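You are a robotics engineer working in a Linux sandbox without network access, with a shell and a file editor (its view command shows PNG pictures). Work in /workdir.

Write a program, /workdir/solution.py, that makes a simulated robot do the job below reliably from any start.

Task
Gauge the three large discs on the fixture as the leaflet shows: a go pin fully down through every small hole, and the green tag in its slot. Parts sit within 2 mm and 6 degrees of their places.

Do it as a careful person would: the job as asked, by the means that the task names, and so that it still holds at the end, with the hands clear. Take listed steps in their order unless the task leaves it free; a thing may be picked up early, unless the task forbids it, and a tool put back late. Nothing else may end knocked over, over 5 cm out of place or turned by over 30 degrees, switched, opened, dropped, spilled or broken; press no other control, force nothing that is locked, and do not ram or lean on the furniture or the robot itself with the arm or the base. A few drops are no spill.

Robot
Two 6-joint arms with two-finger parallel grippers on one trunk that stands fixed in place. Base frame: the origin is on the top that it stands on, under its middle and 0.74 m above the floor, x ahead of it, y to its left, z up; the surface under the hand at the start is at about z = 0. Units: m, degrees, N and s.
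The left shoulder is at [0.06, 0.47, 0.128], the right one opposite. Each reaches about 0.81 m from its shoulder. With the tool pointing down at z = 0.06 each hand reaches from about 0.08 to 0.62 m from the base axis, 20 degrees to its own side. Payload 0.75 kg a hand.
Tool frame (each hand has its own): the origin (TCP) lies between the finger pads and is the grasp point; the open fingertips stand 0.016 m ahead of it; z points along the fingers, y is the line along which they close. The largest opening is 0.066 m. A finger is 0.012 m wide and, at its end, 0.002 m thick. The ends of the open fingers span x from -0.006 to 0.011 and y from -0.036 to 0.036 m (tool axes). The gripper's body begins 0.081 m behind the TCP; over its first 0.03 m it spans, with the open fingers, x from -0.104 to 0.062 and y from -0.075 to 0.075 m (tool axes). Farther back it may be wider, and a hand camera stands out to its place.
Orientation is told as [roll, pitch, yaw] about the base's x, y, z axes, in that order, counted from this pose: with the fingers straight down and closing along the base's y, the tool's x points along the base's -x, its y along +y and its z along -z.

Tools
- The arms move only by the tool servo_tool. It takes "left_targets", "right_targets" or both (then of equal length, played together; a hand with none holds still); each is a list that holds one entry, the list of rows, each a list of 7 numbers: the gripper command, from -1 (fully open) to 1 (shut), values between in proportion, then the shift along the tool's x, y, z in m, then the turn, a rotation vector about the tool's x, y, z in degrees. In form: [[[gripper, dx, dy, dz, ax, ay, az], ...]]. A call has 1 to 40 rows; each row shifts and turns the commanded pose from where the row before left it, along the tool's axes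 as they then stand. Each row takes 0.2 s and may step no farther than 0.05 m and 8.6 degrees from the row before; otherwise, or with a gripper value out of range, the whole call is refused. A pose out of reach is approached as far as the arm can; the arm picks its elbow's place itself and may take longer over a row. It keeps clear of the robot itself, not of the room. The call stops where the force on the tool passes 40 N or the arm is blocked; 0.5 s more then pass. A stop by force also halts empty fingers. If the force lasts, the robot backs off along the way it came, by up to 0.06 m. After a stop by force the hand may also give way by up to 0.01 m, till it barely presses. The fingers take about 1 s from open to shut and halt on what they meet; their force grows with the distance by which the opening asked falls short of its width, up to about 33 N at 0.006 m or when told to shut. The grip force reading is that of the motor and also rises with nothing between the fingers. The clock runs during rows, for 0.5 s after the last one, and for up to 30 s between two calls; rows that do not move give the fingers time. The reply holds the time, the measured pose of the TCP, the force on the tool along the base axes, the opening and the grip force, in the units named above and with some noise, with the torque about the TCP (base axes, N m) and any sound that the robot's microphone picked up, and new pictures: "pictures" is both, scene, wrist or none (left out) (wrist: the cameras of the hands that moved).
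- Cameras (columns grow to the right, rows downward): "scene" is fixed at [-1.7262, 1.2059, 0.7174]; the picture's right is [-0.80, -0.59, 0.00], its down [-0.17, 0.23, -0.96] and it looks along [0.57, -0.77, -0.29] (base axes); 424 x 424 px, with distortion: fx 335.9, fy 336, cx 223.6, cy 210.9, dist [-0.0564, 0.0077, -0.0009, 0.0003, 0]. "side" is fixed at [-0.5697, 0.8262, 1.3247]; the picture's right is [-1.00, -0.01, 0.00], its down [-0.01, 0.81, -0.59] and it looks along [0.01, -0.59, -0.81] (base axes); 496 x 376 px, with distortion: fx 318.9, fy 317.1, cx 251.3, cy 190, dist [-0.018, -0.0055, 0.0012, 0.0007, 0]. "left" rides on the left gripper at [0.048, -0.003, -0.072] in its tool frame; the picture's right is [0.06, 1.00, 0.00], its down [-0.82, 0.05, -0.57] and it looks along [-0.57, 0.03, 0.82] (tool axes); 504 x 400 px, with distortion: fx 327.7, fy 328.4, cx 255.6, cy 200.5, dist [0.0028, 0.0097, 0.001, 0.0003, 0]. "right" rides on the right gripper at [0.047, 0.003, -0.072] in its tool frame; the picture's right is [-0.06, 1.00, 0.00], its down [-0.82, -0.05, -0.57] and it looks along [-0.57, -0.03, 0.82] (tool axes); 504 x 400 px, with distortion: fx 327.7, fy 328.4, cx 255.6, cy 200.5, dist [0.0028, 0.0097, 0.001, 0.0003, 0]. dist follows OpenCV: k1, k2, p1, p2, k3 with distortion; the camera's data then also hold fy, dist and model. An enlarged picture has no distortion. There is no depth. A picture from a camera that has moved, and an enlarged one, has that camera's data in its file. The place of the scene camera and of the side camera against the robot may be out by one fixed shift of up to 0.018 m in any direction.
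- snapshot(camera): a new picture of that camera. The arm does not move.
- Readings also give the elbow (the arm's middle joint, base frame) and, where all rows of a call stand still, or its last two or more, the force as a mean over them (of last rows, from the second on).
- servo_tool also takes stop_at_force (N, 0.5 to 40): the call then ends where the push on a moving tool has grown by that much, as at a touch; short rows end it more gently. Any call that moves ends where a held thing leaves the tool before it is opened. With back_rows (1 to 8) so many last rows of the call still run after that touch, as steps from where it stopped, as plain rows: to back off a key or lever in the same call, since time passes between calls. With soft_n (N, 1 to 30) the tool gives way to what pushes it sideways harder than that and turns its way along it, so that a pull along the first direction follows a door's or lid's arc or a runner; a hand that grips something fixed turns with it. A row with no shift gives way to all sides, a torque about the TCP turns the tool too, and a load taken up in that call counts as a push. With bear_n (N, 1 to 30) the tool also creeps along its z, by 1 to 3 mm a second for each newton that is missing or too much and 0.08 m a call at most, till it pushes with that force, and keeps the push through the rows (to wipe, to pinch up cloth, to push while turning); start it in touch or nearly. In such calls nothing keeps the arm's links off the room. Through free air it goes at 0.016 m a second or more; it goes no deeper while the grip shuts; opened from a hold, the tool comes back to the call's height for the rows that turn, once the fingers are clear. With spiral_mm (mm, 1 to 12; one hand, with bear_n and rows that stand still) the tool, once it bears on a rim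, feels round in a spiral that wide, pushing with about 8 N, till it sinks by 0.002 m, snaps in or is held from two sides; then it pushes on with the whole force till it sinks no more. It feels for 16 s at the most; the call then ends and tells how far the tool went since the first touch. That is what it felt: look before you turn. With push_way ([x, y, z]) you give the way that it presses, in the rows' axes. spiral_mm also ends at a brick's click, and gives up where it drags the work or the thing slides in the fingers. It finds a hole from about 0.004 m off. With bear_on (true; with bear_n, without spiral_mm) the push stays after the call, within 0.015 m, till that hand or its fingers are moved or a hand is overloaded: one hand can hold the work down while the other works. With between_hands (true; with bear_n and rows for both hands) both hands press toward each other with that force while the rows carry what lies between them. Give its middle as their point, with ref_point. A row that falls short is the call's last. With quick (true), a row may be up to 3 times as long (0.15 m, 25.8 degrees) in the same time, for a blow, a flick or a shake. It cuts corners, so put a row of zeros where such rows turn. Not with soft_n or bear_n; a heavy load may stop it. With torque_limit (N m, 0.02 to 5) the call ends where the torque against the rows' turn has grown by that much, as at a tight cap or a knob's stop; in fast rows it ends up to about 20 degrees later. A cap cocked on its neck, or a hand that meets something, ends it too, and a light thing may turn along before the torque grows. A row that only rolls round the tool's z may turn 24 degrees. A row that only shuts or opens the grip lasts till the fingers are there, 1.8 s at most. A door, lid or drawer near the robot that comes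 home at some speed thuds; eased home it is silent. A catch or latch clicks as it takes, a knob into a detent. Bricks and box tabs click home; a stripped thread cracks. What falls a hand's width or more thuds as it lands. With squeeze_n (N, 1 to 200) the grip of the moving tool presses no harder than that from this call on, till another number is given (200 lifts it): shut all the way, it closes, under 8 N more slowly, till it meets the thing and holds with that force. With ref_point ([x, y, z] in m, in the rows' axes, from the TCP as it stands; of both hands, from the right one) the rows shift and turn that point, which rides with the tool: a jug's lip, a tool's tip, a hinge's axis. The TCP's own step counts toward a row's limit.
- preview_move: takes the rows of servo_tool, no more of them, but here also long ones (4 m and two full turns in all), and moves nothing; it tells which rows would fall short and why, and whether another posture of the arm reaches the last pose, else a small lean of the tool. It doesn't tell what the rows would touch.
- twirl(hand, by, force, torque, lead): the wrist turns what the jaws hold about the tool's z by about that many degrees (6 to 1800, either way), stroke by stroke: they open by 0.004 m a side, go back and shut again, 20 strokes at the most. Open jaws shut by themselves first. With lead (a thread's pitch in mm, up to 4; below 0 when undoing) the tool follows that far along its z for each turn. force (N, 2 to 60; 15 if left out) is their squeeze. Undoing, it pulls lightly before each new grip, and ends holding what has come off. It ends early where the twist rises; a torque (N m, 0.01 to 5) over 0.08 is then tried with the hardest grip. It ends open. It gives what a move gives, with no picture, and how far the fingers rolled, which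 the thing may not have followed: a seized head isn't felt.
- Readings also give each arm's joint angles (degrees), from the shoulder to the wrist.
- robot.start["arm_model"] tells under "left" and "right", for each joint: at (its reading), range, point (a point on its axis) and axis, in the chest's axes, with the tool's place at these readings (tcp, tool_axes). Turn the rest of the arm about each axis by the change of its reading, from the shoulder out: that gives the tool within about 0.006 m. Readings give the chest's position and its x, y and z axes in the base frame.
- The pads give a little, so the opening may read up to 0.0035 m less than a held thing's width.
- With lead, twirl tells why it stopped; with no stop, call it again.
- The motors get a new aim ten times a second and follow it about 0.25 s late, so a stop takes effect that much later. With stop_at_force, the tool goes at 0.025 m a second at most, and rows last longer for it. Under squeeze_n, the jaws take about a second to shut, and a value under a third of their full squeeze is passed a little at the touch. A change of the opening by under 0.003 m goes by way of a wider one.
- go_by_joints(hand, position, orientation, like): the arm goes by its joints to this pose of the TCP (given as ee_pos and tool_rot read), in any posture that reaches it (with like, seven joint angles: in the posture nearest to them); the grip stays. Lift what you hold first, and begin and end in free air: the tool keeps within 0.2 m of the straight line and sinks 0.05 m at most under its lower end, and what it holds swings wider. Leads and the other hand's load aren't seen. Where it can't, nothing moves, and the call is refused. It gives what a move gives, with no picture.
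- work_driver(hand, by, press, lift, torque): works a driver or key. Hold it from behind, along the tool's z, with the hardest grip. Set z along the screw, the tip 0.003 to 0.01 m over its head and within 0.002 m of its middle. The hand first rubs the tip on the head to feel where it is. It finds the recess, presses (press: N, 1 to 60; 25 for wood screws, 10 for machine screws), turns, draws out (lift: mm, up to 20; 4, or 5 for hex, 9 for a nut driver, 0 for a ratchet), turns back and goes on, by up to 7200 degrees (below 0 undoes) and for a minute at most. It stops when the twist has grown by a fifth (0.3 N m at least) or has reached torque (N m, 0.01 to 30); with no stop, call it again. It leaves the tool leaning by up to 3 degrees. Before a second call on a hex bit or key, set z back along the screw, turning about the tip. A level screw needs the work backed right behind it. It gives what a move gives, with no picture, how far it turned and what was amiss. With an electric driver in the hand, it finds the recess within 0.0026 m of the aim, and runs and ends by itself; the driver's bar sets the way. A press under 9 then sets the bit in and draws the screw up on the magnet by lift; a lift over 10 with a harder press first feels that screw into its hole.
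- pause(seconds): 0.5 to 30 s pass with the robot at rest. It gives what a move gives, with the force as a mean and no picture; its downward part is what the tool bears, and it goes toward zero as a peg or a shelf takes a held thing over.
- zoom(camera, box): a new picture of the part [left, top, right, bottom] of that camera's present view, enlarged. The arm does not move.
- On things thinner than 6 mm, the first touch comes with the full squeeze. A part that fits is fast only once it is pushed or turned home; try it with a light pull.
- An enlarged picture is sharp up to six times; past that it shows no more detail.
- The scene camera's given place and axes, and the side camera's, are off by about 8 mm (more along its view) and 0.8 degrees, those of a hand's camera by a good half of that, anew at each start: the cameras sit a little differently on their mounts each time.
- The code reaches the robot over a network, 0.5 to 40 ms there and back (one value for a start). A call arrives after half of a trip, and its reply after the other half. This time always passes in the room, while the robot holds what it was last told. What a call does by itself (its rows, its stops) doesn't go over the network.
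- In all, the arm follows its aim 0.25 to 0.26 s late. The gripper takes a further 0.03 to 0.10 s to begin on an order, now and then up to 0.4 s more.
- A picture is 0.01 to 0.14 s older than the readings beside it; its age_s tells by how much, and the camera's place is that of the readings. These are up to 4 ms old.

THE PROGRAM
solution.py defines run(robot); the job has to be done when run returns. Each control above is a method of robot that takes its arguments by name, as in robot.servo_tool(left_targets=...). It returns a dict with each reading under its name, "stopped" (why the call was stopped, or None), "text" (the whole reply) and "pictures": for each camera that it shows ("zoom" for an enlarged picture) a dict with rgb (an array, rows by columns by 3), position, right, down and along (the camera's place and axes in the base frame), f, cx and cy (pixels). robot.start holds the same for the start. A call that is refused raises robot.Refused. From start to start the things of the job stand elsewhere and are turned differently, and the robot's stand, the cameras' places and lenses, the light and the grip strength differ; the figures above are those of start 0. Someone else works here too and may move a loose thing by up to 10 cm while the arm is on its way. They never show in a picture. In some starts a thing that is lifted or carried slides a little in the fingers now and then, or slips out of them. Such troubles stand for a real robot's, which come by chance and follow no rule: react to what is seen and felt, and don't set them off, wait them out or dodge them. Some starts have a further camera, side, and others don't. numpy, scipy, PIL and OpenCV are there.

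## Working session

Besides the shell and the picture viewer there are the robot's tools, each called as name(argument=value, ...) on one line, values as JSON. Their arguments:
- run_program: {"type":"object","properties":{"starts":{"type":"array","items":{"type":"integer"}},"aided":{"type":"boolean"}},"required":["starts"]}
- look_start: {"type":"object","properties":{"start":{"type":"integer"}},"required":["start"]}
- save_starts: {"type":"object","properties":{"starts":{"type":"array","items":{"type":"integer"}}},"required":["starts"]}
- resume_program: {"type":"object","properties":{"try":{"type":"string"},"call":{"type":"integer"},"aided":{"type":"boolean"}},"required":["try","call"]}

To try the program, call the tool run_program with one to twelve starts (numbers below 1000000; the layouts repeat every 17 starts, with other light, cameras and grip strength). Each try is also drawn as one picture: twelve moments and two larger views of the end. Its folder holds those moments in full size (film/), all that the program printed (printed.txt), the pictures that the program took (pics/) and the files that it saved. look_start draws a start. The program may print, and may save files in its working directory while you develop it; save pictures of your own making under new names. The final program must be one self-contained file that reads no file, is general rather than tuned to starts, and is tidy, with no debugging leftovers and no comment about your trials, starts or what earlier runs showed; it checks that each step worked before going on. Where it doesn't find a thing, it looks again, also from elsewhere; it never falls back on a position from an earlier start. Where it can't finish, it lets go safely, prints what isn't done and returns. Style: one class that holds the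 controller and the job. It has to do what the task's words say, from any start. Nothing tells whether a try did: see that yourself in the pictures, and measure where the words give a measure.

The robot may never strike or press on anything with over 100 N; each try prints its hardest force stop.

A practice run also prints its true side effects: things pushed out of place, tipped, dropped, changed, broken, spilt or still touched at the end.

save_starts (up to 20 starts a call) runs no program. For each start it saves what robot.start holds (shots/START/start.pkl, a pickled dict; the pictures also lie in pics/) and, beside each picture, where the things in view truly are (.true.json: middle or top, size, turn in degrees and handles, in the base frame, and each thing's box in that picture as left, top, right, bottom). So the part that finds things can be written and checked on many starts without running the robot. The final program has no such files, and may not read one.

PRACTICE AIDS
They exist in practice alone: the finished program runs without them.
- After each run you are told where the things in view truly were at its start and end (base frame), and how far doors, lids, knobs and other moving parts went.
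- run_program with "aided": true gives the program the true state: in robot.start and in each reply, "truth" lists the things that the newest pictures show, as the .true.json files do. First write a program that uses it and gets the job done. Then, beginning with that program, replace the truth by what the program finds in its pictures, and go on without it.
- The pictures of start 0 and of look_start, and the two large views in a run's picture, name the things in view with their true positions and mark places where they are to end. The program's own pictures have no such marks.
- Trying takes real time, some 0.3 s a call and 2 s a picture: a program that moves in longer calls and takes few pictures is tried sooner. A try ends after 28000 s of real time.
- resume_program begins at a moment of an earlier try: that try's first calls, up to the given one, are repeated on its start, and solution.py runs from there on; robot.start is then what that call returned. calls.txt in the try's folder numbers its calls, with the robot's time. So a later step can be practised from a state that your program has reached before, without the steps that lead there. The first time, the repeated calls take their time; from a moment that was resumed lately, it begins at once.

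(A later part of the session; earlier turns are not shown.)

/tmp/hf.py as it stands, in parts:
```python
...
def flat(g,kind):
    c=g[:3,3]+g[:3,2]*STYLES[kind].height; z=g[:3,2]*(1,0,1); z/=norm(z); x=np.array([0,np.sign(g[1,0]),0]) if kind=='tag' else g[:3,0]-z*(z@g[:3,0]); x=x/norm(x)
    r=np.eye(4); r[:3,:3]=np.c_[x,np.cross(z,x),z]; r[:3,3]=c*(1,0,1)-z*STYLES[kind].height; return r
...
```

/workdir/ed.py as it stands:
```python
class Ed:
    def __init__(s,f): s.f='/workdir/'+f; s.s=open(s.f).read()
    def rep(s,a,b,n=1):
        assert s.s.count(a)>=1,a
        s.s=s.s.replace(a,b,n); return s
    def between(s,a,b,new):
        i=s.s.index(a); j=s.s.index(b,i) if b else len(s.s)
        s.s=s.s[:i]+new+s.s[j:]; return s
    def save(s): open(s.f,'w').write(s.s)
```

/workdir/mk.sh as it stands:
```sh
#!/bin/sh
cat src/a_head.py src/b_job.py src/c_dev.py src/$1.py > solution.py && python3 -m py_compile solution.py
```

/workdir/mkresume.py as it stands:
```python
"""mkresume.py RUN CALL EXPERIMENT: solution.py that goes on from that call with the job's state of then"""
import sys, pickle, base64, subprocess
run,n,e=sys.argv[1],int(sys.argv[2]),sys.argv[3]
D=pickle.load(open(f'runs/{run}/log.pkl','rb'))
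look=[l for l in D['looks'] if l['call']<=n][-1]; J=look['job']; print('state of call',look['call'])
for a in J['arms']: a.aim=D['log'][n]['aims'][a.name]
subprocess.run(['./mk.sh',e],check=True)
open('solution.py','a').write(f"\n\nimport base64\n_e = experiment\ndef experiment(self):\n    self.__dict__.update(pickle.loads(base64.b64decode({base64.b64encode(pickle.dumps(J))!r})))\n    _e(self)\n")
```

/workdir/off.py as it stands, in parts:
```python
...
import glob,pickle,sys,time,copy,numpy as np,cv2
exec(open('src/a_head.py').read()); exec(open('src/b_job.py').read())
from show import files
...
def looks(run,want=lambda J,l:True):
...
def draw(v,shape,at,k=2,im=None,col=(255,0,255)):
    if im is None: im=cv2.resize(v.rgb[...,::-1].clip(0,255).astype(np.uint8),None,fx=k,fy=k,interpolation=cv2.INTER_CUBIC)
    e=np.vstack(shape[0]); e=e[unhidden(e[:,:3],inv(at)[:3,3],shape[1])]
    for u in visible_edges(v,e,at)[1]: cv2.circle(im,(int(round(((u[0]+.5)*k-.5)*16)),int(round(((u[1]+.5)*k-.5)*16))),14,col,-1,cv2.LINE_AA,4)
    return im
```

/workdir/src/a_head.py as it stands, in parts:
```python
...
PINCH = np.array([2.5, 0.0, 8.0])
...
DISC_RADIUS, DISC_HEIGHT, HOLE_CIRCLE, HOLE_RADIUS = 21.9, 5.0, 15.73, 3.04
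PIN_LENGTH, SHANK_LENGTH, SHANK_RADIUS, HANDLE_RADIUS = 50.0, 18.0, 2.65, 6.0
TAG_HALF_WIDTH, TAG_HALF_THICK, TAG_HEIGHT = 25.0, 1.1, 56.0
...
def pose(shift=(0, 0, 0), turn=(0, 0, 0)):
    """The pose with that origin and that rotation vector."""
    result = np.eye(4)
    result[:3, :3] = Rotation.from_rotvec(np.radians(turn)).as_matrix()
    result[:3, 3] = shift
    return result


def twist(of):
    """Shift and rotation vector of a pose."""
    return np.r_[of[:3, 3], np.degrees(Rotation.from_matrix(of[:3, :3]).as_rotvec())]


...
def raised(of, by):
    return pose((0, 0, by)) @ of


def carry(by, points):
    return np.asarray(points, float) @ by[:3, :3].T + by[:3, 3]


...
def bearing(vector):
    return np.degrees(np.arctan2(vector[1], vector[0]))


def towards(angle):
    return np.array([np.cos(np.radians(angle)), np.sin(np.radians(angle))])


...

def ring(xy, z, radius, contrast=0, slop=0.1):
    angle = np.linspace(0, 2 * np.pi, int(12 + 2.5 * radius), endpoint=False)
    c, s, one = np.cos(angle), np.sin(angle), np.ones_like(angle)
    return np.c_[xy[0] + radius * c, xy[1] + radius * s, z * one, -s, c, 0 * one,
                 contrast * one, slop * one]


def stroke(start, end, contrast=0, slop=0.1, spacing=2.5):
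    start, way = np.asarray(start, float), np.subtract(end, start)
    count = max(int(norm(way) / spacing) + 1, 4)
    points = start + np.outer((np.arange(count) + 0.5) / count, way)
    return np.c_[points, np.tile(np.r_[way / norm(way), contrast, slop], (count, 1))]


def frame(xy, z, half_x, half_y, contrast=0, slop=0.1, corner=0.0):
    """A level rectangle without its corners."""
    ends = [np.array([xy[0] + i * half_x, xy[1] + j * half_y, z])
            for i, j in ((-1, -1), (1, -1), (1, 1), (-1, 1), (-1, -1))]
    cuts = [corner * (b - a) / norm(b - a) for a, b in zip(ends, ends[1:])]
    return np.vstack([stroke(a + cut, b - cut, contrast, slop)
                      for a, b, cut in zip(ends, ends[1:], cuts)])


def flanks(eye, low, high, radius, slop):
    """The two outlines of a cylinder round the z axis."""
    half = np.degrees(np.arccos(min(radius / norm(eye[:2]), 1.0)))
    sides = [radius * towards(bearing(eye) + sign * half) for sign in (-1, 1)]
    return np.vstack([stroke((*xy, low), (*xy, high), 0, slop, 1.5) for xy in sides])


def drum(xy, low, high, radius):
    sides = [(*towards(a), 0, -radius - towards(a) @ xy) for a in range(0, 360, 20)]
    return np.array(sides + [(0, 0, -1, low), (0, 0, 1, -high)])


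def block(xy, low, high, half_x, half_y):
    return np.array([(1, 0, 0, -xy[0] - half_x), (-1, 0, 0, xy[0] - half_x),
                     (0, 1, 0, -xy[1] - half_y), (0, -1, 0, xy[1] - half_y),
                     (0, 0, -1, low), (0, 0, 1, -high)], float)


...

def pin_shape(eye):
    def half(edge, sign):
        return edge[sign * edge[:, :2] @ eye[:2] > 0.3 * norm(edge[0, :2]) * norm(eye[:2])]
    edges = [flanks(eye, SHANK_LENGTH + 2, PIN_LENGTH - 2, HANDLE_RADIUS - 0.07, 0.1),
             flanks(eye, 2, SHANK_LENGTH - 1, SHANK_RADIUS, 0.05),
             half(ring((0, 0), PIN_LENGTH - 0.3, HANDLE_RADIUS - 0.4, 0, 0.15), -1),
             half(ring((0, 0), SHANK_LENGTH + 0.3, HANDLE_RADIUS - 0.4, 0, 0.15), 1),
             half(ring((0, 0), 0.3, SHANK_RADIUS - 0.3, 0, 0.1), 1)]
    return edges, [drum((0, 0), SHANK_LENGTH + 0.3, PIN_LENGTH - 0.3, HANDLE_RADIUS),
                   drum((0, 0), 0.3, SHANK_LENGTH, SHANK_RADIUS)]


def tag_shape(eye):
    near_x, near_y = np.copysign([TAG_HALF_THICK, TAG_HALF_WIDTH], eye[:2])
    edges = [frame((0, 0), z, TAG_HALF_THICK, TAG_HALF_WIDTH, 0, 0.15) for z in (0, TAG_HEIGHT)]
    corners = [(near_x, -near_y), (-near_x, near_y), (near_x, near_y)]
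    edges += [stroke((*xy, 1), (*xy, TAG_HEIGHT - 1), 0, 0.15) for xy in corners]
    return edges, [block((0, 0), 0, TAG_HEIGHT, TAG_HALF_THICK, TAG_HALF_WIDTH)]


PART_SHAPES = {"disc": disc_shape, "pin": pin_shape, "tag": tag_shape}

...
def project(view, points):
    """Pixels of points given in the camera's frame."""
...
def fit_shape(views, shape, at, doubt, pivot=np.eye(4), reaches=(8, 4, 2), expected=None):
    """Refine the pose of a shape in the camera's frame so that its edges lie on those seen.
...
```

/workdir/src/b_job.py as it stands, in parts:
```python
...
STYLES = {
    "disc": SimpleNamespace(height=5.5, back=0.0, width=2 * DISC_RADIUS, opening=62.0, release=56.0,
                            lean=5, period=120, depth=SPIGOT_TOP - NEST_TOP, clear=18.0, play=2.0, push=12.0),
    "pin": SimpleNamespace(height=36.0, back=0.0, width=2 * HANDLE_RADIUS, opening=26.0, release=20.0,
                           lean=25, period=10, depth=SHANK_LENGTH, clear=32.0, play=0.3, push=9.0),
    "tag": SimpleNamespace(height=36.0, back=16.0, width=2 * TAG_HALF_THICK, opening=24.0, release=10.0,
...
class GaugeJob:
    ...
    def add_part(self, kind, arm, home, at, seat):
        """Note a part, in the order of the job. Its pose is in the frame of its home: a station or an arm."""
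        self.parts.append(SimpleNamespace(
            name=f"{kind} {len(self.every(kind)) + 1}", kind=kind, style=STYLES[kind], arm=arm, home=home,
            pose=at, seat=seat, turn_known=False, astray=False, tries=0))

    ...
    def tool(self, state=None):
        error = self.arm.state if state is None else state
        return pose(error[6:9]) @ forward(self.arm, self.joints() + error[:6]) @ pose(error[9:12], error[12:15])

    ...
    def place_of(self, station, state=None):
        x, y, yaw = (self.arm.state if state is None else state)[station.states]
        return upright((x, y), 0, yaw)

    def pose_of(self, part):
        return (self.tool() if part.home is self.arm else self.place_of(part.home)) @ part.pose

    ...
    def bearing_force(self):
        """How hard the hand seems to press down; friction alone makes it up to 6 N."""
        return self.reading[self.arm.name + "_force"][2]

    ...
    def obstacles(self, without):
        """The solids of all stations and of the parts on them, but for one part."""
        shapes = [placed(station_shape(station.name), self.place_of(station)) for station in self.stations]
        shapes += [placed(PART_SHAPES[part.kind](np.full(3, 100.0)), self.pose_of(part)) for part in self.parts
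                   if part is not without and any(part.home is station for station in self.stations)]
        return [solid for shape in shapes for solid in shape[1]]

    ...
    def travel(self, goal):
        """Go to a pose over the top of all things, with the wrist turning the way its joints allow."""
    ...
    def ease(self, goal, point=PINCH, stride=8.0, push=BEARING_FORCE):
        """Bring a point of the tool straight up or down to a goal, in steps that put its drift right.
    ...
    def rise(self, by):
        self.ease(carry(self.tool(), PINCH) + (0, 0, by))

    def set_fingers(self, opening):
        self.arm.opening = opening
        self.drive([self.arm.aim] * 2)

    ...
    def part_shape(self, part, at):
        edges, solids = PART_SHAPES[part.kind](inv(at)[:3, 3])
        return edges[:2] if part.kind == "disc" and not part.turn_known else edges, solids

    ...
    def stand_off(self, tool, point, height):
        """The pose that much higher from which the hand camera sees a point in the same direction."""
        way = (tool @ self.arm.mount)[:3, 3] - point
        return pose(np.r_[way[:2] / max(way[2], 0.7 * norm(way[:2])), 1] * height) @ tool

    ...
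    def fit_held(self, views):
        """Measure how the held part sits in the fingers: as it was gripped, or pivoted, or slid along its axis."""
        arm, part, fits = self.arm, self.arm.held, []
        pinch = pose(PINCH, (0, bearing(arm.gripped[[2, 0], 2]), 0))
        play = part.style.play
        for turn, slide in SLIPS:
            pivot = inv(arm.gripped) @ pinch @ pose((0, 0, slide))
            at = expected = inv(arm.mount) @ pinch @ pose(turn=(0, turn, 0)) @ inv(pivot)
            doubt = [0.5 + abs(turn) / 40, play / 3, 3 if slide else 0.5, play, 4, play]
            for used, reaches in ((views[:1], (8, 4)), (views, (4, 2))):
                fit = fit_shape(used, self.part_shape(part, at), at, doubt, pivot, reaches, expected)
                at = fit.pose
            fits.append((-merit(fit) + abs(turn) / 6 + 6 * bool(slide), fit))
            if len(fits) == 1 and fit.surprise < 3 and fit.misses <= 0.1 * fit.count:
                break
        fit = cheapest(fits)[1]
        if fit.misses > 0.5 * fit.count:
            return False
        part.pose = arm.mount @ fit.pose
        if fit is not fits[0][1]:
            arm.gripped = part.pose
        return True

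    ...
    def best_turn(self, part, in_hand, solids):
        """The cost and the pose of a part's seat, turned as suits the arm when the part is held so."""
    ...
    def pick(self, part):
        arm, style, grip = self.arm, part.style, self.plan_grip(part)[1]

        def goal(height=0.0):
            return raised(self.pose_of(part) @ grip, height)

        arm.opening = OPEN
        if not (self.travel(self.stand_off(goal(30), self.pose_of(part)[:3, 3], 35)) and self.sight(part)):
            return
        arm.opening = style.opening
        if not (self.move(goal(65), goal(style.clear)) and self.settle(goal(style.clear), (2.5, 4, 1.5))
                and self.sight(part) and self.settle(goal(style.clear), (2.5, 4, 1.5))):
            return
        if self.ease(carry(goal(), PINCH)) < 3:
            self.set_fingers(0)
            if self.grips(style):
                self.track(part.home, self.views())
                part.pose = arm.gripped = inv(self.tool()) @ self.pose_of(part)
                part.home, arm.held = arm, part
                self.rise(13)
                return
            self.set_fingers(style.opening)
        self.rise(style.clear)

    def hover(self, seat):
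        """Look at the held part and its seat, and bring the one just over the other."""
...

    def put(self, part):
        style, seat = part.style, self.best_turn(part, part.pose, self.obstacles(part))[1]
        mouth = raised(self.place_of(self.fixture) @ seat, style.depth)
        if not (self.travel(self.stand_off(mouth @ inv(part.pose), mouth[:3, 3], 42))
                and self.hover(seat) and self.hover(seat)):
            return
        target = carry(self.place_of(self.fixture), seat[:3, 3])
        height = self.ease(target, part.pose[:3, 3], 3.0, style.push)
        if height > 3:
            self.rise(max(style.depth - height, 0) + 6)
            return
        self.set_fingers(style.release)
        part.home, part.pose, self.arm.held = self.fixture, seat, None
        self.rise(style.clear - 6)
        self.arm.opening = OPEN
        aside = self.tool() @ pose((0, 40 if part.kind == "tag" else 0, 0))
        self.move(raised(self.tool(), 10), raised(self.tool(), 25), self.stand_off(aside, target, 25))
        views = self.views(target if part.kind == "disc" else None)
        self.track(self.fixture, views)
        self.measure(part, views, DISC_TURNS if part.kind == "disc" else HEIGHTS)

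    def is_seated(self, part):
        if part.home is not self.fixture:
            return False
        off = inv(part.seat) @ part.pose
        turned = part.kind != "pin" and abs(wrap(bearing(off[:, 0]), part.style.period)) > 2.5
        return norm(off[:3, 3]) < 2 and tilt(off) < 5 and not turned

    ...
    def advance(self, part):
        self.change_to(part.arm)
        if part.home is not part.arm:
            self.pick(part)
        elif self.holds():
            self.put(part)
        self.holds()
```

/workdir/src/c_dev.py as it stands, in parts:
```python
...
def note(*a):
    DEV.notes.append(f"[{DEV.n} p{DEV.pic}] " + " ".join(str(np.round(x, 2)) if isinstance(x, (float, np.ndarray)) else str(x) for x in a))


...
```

View /workdir/my/a.png

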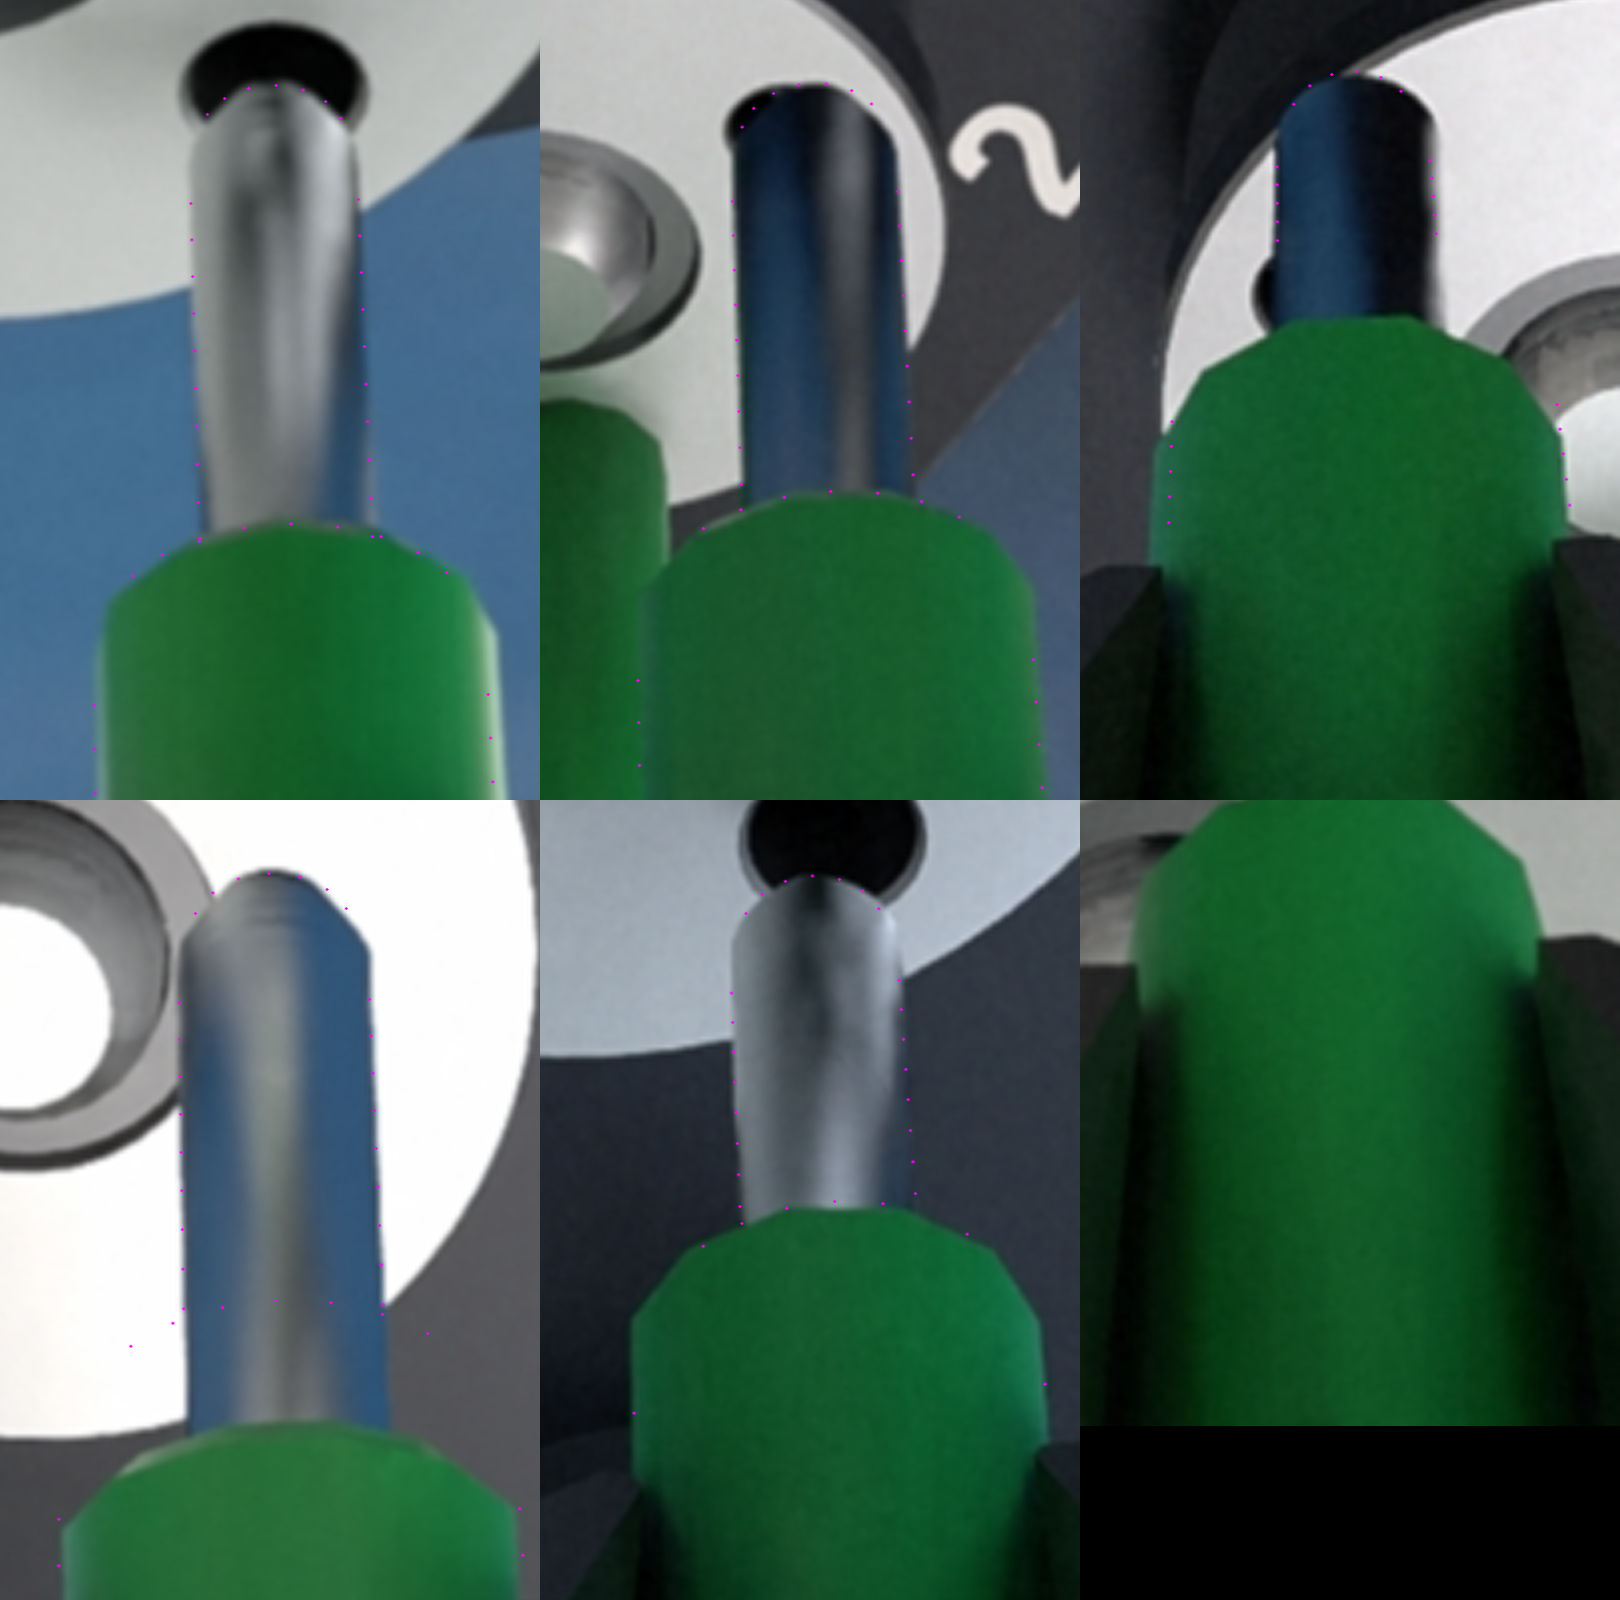

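```bash
cd /workdir && python3 - <<'E'
from ed import Ed
a=Ed('src/a_head.py')
a.between("def flanks(","def drum(",'''def rod(eye, radius, low, high, slop):
    """The outline of a cylinder round the z axis. Each end is its z, its radius and the z where its chamfer begins."""
    half = np.degrees(np.arccos(min(radius / norm(eye[:2]), 1.0)))
    sides = [radius * towards(bearing(eye) + sign * half) for sign in (-1, 1)]
    edges = [stroke((*xy, low[2]), (*xy, high[2]), 0, slop, 1.5) for xy in sides]
    for z, end_radius, shoulder in (low, high):
        outer, inner = ring((0, 0), shoulder, radius, 0, 1.5 * slop, 28), ring((0, 0), z, end_radius, 0, 1.5 * slop, 28)
        out, sight = outer[:, :2] / radius, eye - outer[:, :3]
        sideways = (out * sight[:, :2]).sum(1)
        endways = np.sign(z - shoulder) * sight[:, 2]
        chamfer_seen = sideways * abs(z - shoulder) + endways * (radius - end_radius) > 0
        edges += [outer[chamfer_seen != (sideways > 0)], inner[chamfer_seen != (endways > 0)]]
    return edges


''')
a.rep("def ring(xy, z, radius, contrast=0, slop=0.1):","def ring(xy, z, radius, contrast=0, slop=0.1, count=None):").rep("int(12 + 2.5 * radius), endpoint","count or int(12 + 2.5 * radius), endpoint")
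a.between("def pin_shape(","def tag_shape(",'''PP = [1.15, 1.9, 5.9, 0.5, 2.65, 18.0]
def pin_shape(eye):
    edges = rod(eye, PP[4], (0, PP[0], PP[1]), (SHANK_LENGTH + 2, 1, SHANK_LENGTH), 0.06)
    edges += rod(eye, PP[2], (PP[5], PP[2] - PP[3], PP[5] + PP[3]), (PIN_LENGTH, PP[2] - PP[3], PIN_LENGTH - PP[3]), 0.12)
    return edges, [drum((0, 0), SHANK_LENGTH + 0.3, PIN_LENGTH - 0.3, HANDLE_RADIUS - 0.1),
                   drum((0, 0), 2, SHANK_LENGTH, SHANK_RADIUS)]


''').save()
E
cat > /tmp/pf.py <<'E'
import sys; sys.path.insert(0,'.')
import off; from off import *
exec(open('/tmp/hf.py').read().split('P=pose(PINCH)')[1].split('def one')[0]); P=pose(PINCH)
C=[]
for d in sorted(glob.glob('runs/01[23]*')):
    last=None
    for J,V,l in looks(d,lambda J,l:J.arm.held and len(l['ids'])==2 and J.arm.held.kind=='pin' and J.arm.held.tries==2):
        p=J.arm.held
        if last!=p.name and not(d.endswith('t13') and p.name=='pin 4'): C.append((J,V,flat(J.arm.gripped,'pin')))
        last=p.name
def ev(PP):
    off.PP[:]=PP; R=[]
    for J,V,g in C:
        pinch=pose(PINCH,(0,bearing(g[[2,0],2]),0)); pivot=inv(g)@pinch; at=ex=inv(J.arm.mount)@g
        for used,re in ((V[:1],(8,4)),(V,(4,2))):
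            f=fit_shape(used,pin_shape(inv(at)[:3,3]),at,[.5,.1,.5,.3,4,.3],pivot,re,ex); at=f.pose
        R.append(np.r_[f.share,f.surprise,twist(inv(ex@pivot)@at@pivot)[[0,2,4]],bearing(-g[[2,0],2])])
    R=np.array(R); lo=R[:,-1]<17; hi=R[:,-1]>27
    print(PP,'share %.3f sur %.2f'%tuple(R.mean(0)[:2]),'lo',R[lo].mean(0)[2:5],'hi',R[hi].mean(0)[2:5],'sd',R.std(0)[2:5])
print(len(C))
for PP in eval(sys.argv[1]): ev(PP)
E
export OMP_NUM_THREADS=1 OPENBLAS_NUM_THREADS=1; python3 /tmp/pf.py "[[r,L,5.9,c,2.65,18] for r,L in ((1.15,1.9),(1.15,1.5),(1.4,1.9),(1.4,1.5),(0.9,1.9),(1.15,2.3)) for c in (0.4,0.8)]"
```

```text
89
[1.15, 1.9, 5.9, 0.4, 2.65, 18] share 0.888 sur 5.13 lo [ 0.6  -0.42  0.37] hi [ 1.27 -0.5   1.95] sd [0.33 0.28 0.79]
[1.15, 1.9, 5.9, 0.8, 2.65, 18] share 0.925 sur 2.18 lo [ 0.35 -0.18  0.21] hi [ 0.68 -0.33  1.22] sd [0.2  0.22 0.5 ]
[1.15, 1.5, 5.9, 0.4, 2.65, 18] share 0.901 sur 4.30 lo [ 0.51 -0.39 -0.15] hi [ 1.17 -0.49  1.32] sd [0.3  0.24 0.66]
[1.15, 1.5, 5.9, 0.8, 2.65, 18] share 0.920 sur 1.60 lo [ 0.24 -0.09 -0.28] hi [ 0.57 -0.31  0.61] sd [0.2  0.23 0.51]
[1.4, 1.9, 5.9, 0.4, 2.65, 18] share 0.890 sur 4.79 lo [ 0.6  -0.42  0.35] hi [ 1.17 -0.48  1.44] sd [0.3  0.27 0.67]
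[1.4, 1.9, 5.9, 0.8, 2.65, 18] share 0.924 sur 1.98 lo [ 0.34 -0.18  0.2 ] hi [ 0.59 -0.31  0.78] sd [0.18 0.22 0.41]
[1.4, 1.5, 5.9, 0.4, 2.65, 18] share 0.904 sur 4.29 lo [ 0.51 -0.39 -0.15] hi [ 1.16 -0.49  1.18] sd [0.3  0.24 0.61]
[1.4, 1.5, 5.9, 0.8, 2.65, 18] share 0.922 sur 1.59 lo [ 0.24 -0.09 -0.28] hi [ 0.56 -0.3   0.47] sd [0.2  0.23 0.47]
[0.9, 1.9, 5.9, 0.4, 2.65, 18] share 0.886 sur 5.25 lo [ 0.6  -0.42  0.37] hi [ 1.35 -0.53  2.32] sd [0.34 0.27 0.89]
[0.9, 1.9, 5.9, 0.8, 2.65, 18] share 0.924 sur 2.27 lo [ 0.35 -0.18  0.21] hi [ 0.77 -0.36  1.58] sd [0.22 0.22 0.61]
[1.15, 2.3, 5.9, 0.4, 2.65, 18] share 0.865 sur 5.48 lo [ 0.66 -0.43  0.85] hi [ 1.27 -0.5   2.15] sd [0.35 0.31 0.91]
[1.15, 2.3, 5.9, 0.8, 2.65, 18] share 0.920 sur 2.66 lo [ 0.45 -0.26  0.69] hi [ 0.7  -0.33  1.45] sd [0.18 0.22 0.45]
```

```bash
cd /workdir && export OMP_NUM_THREADS=1 OPENBLAS_NUM_THREADS=1; python3 /tmp/pf.py "[[1.15,1.7,R,c,2.65,z] for R in (5.9,6.0) for z in (18.5,19,19.5) for c in (0.05,0.6)]+[[1.15,1.7,5.9,1.2,2.65,18]]+[[r,L,5.9,.6,s,19] for r,L,s in ((1.15,1.5,2.65),(1.15,2,2.65),(1.4,2,2.65),(1.15,1.7,2.6),(1.15,1.7,2.7))]"
```

```text
89
[1.15, 1.7, 5.9, 0.05, 2.65, 18.5] share 0.884 sur 4.52 lo [ 0.46 -0.51 -0.17] hi [ 1.08 -0.59  1.3 ] sd [0.31 0.25 0.75]
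[1.15, 1.7, 5.9, 0.6, 2.65, 18.5] share 0.922 sur 1.32 lo [ 0.1  -0.17 -0.4 ] hi [ 0.27 -0.35  0.28] sd [0.17 0.23 0.45]
[1.15, 1.7, 5.9, 0.05, 2.65, 19] share 0.920 sur 2.61 lo [ 0.17 -0.49 -0.65] hi [ 0.44 -0.57  0.18] sd [0.18 0.22 0.46]
[1.15, 1.7, 5.9, 0.6, 2.65, 19] share 0.918 sur 1.65 lo [-0.26 -0.   -0.82] hi [-0.17 -0.29 -0.37] sd [0.2  0.24 0.48]
[1.15, 1.7, 5.9, 0.05, 2.65, 19.5] share 0.921 sur 1.98 lo [-0.17 -0.34 -1.06] hi [-0.23 -0.52 -0.91] sd [0.16 0.23 0.39]
[1.15, 1.7, 5.9, 0.6, 2.65, 19.5] share 0.905 sur 3.78 lo [-0.6   0.13 -1.23] hi [-0.52 -0.24 -0.89] sd [0.27 0.25 0.58]
[1.15, 1.7, 6.0, 0.05, 2.65, 18.5] share 0.861 sur 5.47 lo [ 0.56 -0.52 -0.04] hi [ 1.26 -0.6   1.6 ] sd [0.36 0.33 1.05]
[1.15, 1.7, 6.0, 0.6, 2.65, 18.5] share 0.922 sur 2.06 lo [ 0.26 -0.31 -0.3 ] hi [ 0.48 -0.43  0.5 ] sd [0.18 0.22 0.47]
[1.15, 1.7, 6.0, 0.05, 2.65, 19] share 0.911 sur 3.76 lo [ 0.32 -0.56 -0.48] hi [ 0.66 -0.64  0.46] sd [0.21 0.22 0.49]
[1.15, 1.7, 6.0, 0.6, 2.65, 19] share 0.919 sur 1.38 lo [-0.09 -0.15 -0.72] hi [ 0.05 -0.38 -0.16] sd [0.19 0.23 0.47]
[1.15, 1.7, 6.0, 0.05, 2.65, 19.5] share 0.920 sur 2.31 lo [-0.01 -0.49 -0.96] hi [ 0.01 -0.61 -0.65] sd [0.16 0.23 0.38]
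[1.15, 1.7, 6.0, 0.6, 2.65, 19.5] share 0.910 sur 2.67 lo [-0.44  0.   -1.14] hi [-0.34 -0.33 -0.74] sd [0.24 0.24 0.53]
[1.15, 1.7, 5.9, 1.2, 2.65, 18] share 0.919 sur 1.17 lo [-0.03  0.17 -0.21] hi [ 0.1  -0.1   0.43] sd [0.19 0.24 0.47]
[1.15, 1.5, 5.9, 0.6, 2.65, 19] share 0.915 sur 1.90 lo [-0.31  0.04 -1.05] hi [-0.26 -0.26 -0.81] sd [0.2  0.24 0.49]
[1.15, 2, 5.9, 0.6, 2.65, 19] share 0.920 sur 1.42 lo [-0.18 -0.07 -0.46] hi [-0.15 -0.3  -0.09] sd [0.18 0.23 0.41]
[1.4, 2, 5.9, 0.6, 2.65, 19] share 0.919 sur 1.54 lo [-0.18 -0.07 -0.49] hi [-0.25 -0.27 -0.57] sd [0.19 0.23 0.42]
[1.15, 1.7, 5.9, 0.6, 2.6, 19] share 0.924 sur 1.73 lo [-0.28  0.03 -0.71] hi [-0.26 -0.25 -0.36] sd [0.19 0.24 0.45]
[1.15, 1.7, 5.9, 0.6, 2.7, 19] share 0.909 sur 1.60 lo [-0.24 -0.04 -0.93] hi [-0.1  -0.33 -0.44] sd [0.21 0.24 0.5 ]
```

```bash
cd /workdir && export OMP_NUM_THREADS=1 OPENBLAS_NUM_THREADS=1; python3 /tmp/pf.py "[[1.2,2,5.9,.8,2.62,18.6],[1.3,2,5.9,1,2.62,18.4],[1.3,2,5.9,1.3,2.62,18]]"; python3 - <<'E'
from ed import Ed
a=Ed('src/a_head.py')
a.between("PP = [","def tag_shape(",'''def pin_shape(eye):
    edges = rod(eye, SHANK_RADIUS, (0, 1.3, 2), (SHANK_LENGTH + 2, 1, SHANK_LENGTH), 0.06)
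    edges += rod(eye, HANDLE_RADIUS, (SHANK_LENGTH, 4.6, SHANK_LENGTH + 1.3), (PIN_LENGTH, 5.2, PIN_LENGTH - 0.7), 0.12)
    return edges, [drum((0, 0), SHANK_LENGTH + 1.3, PIN_LENGTH - 0.7, HANDLE_RADIUS),
                   drum((0, 0), 2, SHANK_LENGTH, SHANK_RADIUS)]


''').rep("50.0, 18.0, 2.65, 6.0","50.0, 18.0, 2.62, 5.9").save()
Ed('src/b_job.py').rep("abs(turn) / 6 + 6 * bool(slide)","abs(turn) / 3 + 8 * bool(slide) + 4 * bool(turn)").save()
E
python3 /tmp/hf.py '01[23]'
```

```text
89
[1.2, 2, 5.9, 0.8, 2.62, 18.6] share 0.925 sur 1.16 lo [-0.06 -0.   -0.11] hi [-0.09 -0.21  0.15] sd [0.17 0.23 0.38]
[1.3, 2, 5.9, 1, 2.62, 18.4] share 0.922 sur 1.27 lo [-0.08  0.1  -0.04] hi [-0.15 -0.11  0.08] sd [0.19 0.23 0.4 ]
[1.3, 2, 5.9, 1.3, 2.62, 18] share 0.922 sur 1.35 lo [-0.04  0.21  0.17] hi [-0.1  -0.01  0.34] sd [0.19 0.24 0.4 ]
runs/012_start38 time 16 full 16 min 0.81 med [ 0.89  0.85  0.03  0.01  0.18 -0.09  0.06  0.05]
  pin 3 p37 True null 96 17 1.6 best 100 13 4.0 [ 0.1  0.   0.4 -0.2  0.5  0.1] foot [20.2  0.2 37.3]
  tag 1 p113 True null 139 14 1.3 best 147 8 0.8 [-2.1 -0.  -4.1  0.   9.7  0. ] foot [ 7.5 -0.  41.9]
runs/012_start50 time 13 full 15 min 0.74 med [ 0.9   0.94  0.01  0.01  0.09  0.06 -0.1  -0.02]
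  pin 3 p42 True null 54 36 4.0 best 70 15 4.3 [-0.1  0.   0.2 -0.4  0.2  0. ] foot [ 8.5  0.3 42.3]
  pin 5 p70 True null 97 3 5.6 best 98 2 1.1 [ 0.3 -0.   1.6  0.1 -0.1 -0. ] foot [14.8 -0.1 41.5]
  pin 6 p78 True null 108 18 0.5 best 109 12 2.7 [ 0.2  0.   0.3 -0.   0.   0. ] foot [25.2  0.  36.6]
runs/013_start10 time 12 full 12 min 0.83 med [ 0.93  0.72  0.18  0.02  0.09 -0.17 -0.05  0.05]
  tag 1 p113 True null 123 20 0.5 best 124 15 1.8 [-0.5 -0.  -1.1 -0.   2.9  0. ] foot [ 0.6  0.  46.2]
runs/013_start11 time 16 full 16 min 0.77 med [ 0.87  1.06  0.05  0.01  0.16 -0.22  0.04  0.05]
runs/013_start12 time 28 full 29 min 0.81 med [ 0.9   0.59 -0.07  0.02  0.03 -0.1   0.12  0.01]
  pin 2 p37 True null 46 26 7.6 best 75 8 1.0 [-1.3 -0.  -2.7 -0.  12.2  0. ] foot [ 8.  -0.  38.4]
  pin 2 p41 True null 77 14 10.4 best 82 7 2.2 [-0.1 -0.  -1.5 -0.1  9.   0. ] foot [12.6 -0.  35.7]
  disc 2 p58 True null 267 16 39.7 best 270 14 0.4 [-0.6 -0.   3.4  0.3 -0.  -0.3] foot [ 1.1 -0.  15.3]
  pin 7 p113 True null 50 43 4.3 best 94 11 1.6 [-1.2 -0.  -1.3 -0.3 18.2  0.1] foot [17.1  0.2 36.7]
  pin 7 p115 True null 96 10 0.4 best 100 6 2.7 [ 0.  -0.  -0.1 -0.1 -0.1  0.1] foot [17.1  0.2 36.6]
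  pin 7 p117 True null 77 29 10.1 best 113 4 6.1 [-0.8  0.  -0.8  0.2 14.1 -0.2] foot [22.8  0.1 31.4]
  tag 1 p159 True null 153 10 6.1 best 157 9 4.1 [-0.7  0.  -0.4 -0.   4.  -0. ] foot [11.7  0.  45.3]
runs/013_start13 time 15 full 17 min 0.86 med [ 0.93  0.55 -0.03 -0.01 -0.    0.04 -0.08 -0.01]
  pin 4 p55 True null 37 57 3.8 best 98 7 2.1 [ 1.8 -0.   4.8  0.3  3.9 -0.1] foot [15.7 -0.2 44.2]
  tag 1 p119 True null 114 12 9.4 best 128 8 1.8 [ 1.2 -0.   1.6 -0.   4.2  0. ] foot [16.4  0.  46.7]
runs/013_start14 time 10 full 9 min 0.80 med [ 0.94  1.    0.09  0.02  0.1  -0.11 -0.21  0.04]
  disc 2 p46 True null 32 236 8.4 best 247 28 24.5 [ 2.7 -0.   3.9  0.   0.3 -1.7] foot [ 4.3  0.  15.1]
  pin 5 p63 True null 88 9 5.5 best 89 8 1.1 [ 0.4 -0.1  1.6  0.2 -0.3 -0. ] foot [11.9 -0.2 42.9]
  disc 3 p80 True null 79 201 22.8 best 269 18 0.3 [ 0.   0.1  7.7 -0.7 -0.3  0.6] foot [ 3.2  0.1 18.7]
runs/013_start3 time 15 full 16 min 0.86 med [ 0.9   0.38  0.11  0.    0.09 -0.02  0.03  0.01]
runs/013_start7 time 6 full 7 min 0.81 med [ 0.92  0.71  0.1  -0.01  0.08  0.09 -0.31 -0.03]
runs/013_start9 time 7 full 7 min 0.85 med [ 0.92  0.56  0.09  0.04  0.06 -0.13 -0.24  0.06]
```

```bash
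cd /workdir && cat > /tmp/tv.py <<'E'
import sys; sys.path.insert(0,'.')
import off; from off import *
exec(open('/tmp/hf.py').read().split('P=pose(PINCH)')[1].split('def one')[0]); P=pose(PINCH)
ims=[]
for d,i in (('012_start38',113),('013_start10',113),('013_start12',159),('013_start7',113)):
    for J,V,l in looks(d,lambda J,l:l['ids'][-1]==i):
        p=J.arm.held; g=J.arm.gripped=flat(J.arm.gripped,'tag'); J.fit_held(V); k=4
        for q in (g,p.pose):
            at=inv(J.arm.mount)@q; im=draw(V[0],J.part_shape(p,at),at,k); x=int(project(V[0],inv(J.arm.mount)[:3,3])[0]*k); ims.append(im[:1300,x-100:x+100])
cv2.imwrite('my/a.png',np.hstack(ims))
E
python3 /tmp/tv.py
```

```text
(no output)
```

View /workdir/my/a.png

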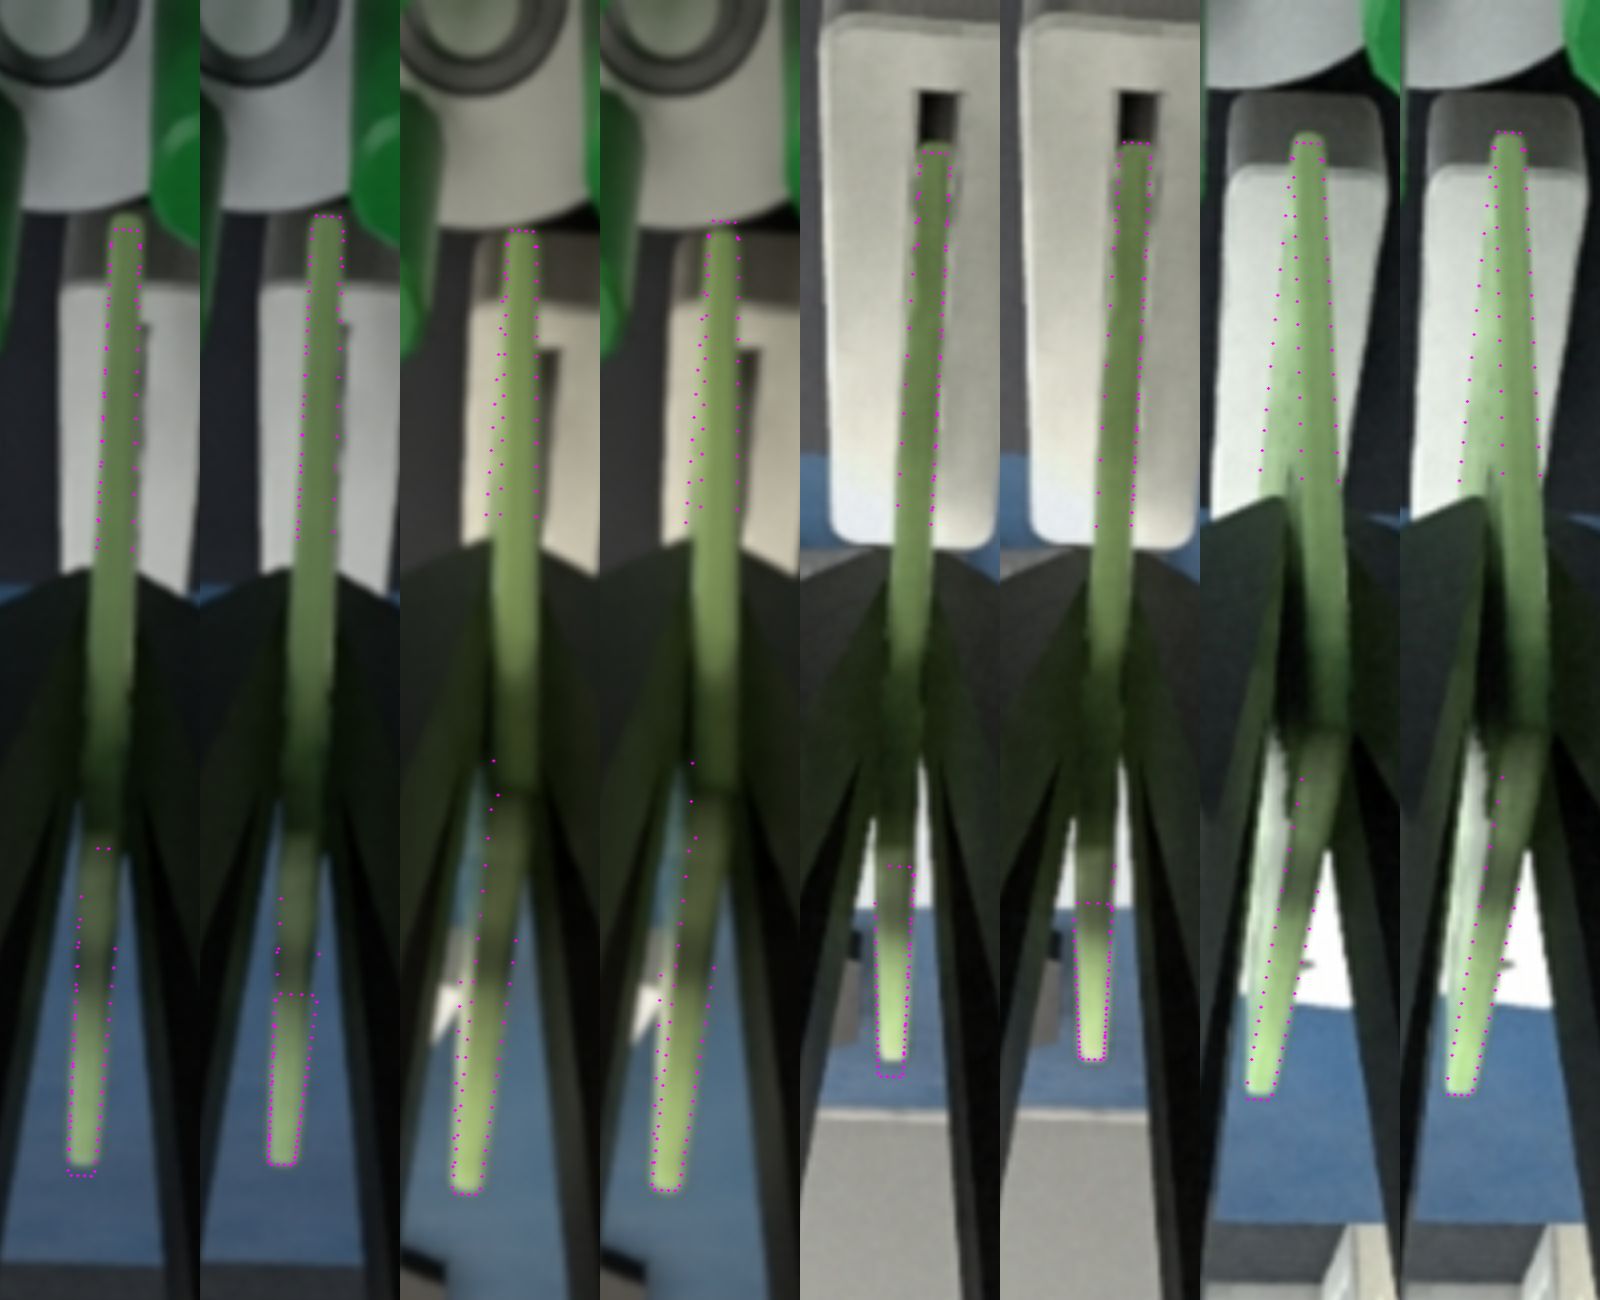

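```bash
cd /workdir && python3 - <<'E'
from ed import Ed
a=Ed('src/a_head.py')
a.between("def tag_shape(","PART_SHAPES",'''def tag_shape(eye):
    near_x, near_y = np.copysign([TAG_HALF_THICK, TAG_HALF_WIDTH], eye[:2])
    edges = [frame((0, 0), z, TAG_HALF_THICK, TAG_HALF_WIDTH, 0, 0.15, 0.3, 5) for z in (0, TAG_HEIGHT)]
    edges += [stroke((*xy, 1), (*xy, TAG_HEIGHT - 1), 0, 0.15, 5) for xy in ((near_x, -near_y), (-near_x, near_y))]
    return edges, [block((0, 0), 0, TAG_HEIGHT, TAG_HALF_THICK, TAG_HALF_WIDTH)]


''').rep("slop=0.1, corner=0.0):","slop=0.1, corner=0.0, spacing=2.5):").rep("stroke(a + cut, b - cut, contrast, slop)","stroke(a + cut, b - cut, contrast, slop, spacing)").save()
b=Ed('src/b_job.py')
b.rep("play, 4, play]","play, 4 if part.stalls or slide else 1.5, play]").rep("8 * bool(slide) + 4 * bool(turn)","8 * bool(slide) + 8 * bool(turn)").rep("astray=False, tries=0","astray=False, tries=0, stalls=0")
b.rep("""                part.pose = arm.gripped = inv(self.tool()) @ self.pose_of(part)
                part.home, arm.held = arm, part
""","""                # The pads centre the part and square it up; only its place between them is free.
                off = twist(pose(-PINCH) @ inv(self.tool()) @ goal() @ pose(PINCH))
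                part.pose = arm.gripped = pose(PINCH + off[:3] * (1, 0, 1), (0, off[4], 0)) @ inv(grip @ pose(PINCH))
                part.home, part.stalls, arm.held = arm, 0, part
""")
b.between("    def put(","        self.set_fingers(style.release)",'''    def insert(self, part, seat):
        """Bring the held part into its seat. Tells whether it went all the way down."""
        arm, style = self.arm, part.style
        aside = pose((*(min(0.15 * part.stalls, 0.7) * towards(137 * part.stalls)), 0)) @ seat
        mouth = raised(self.place_of(self.fixture) @ seat, style.depth)
        if (self.travel(self.stand_off(mouth @ inv(part.pose), mouth[:3, 3], 42))
                and self.hover(aside) and self.hover(aside)):
            self.ease(carry(self.place_of(self.fixture), aside[:3, 3]), part.pose[:3, 3], 3.0, style.push)
        height = self.pose_of(part)[2, 3] - mouth[2, 3]
        if height < 2.5 - style.depth:
            return True
        if self.bearing_force() > style.push and 1.5 < height < 15:
            # It touched too early, so it hangs lower in the fingers than it seemed to.
            part.pose = arm.gripped = part.pose @ pose((0, 0, -height))
        part.stalls += 1
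        self.rise(max(-height, 0) + 6)
        return False

    def put(self, part):
        style, seat = part.style, self.best_turn(part, part.pose, self.obstacles(part))[1]
        if not self.insert(part, seat):
            return
        target = carry(self.place_of(self.fixture), seat[:3, 3])
''').save()
E
cat > src/e4.py <<'E'


def experiment(self):
    for p in self.parts: p.style = STYLES[p.kind]; p.stalls = 0
    part = next(p for p in self.parts if not self.is_seated(p)); out = []
    while part.home is not part.arm: self.advance(part)
    for n in range(10):
        seat = self.best_turn(part, part.pose, self.obstacles(part))[1]
        ok = self.insert(part, seat); note("TRIAL", ok); out.append(int(ok))
        if ok: self.rise(part.style.depth + 6)
        part.stalls = 1e-3
    print(out)
E
grep -n "=====" runs/013_start13/notes.txt | tail -8 | head -3; python3 mkresume.py 013_start12 498 e4
```

```text
273:[390 p103] ===== pin 9 from right t 494.3
285:[411 p108] ===== tag 1 from stand t 520.7
295:[427 p111] ===== tag 1 from left t 541.8
state of call 498
```

resume_program(try="013_start12", call=498, aided=true)

```text
start 12: the program ran to its end; ended at 836 s after 205 calls; force stops 0; side effects: hg tag is still touched; picture: runs/015_start12/film.png
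truly, at the start (base frame, m): gauged tag middle [0.074, 0.2, 0.041], turned -123.0 degrees; pin rack middle [0.128, -0.314, 0.009], turned -82.0 degrees; gearbox cover middle [0.133, 0.585, 0.008], turned -86.0 degrees; ring gear middle [0.228, 0.73, 0.009], turned -98.0 degrees; gauge fixture middle [0.158, -0.06, 0.02], turned -90.0 degrees
truly, at the end (base frame, m): gauged tag middle [0.168, -0.174, 0.071], turned -90.0 degrees; go pin middle [0.174, -0.11, 0.044], turned -19.0 degrees; go pin middle [0.15, -0.124, 0.044], turned -68.0 degrees; gauge fixture middle [0.158, -0.06, 0.02], turned -90.0 degrees; pin rack middle [0.128, -0.313, 0.009], turned -82.0 degrees; leaflet middle [0.414, 0.053, 0.133], turned -99.0 degrees; disc stand middle [0.061, 0.252, 0.016], turned -123.0 degrees
[1, 1, 1, 0, 0, 1, 1, 1, 1, 1]
calls 205 pictures 43 time 835.5
```

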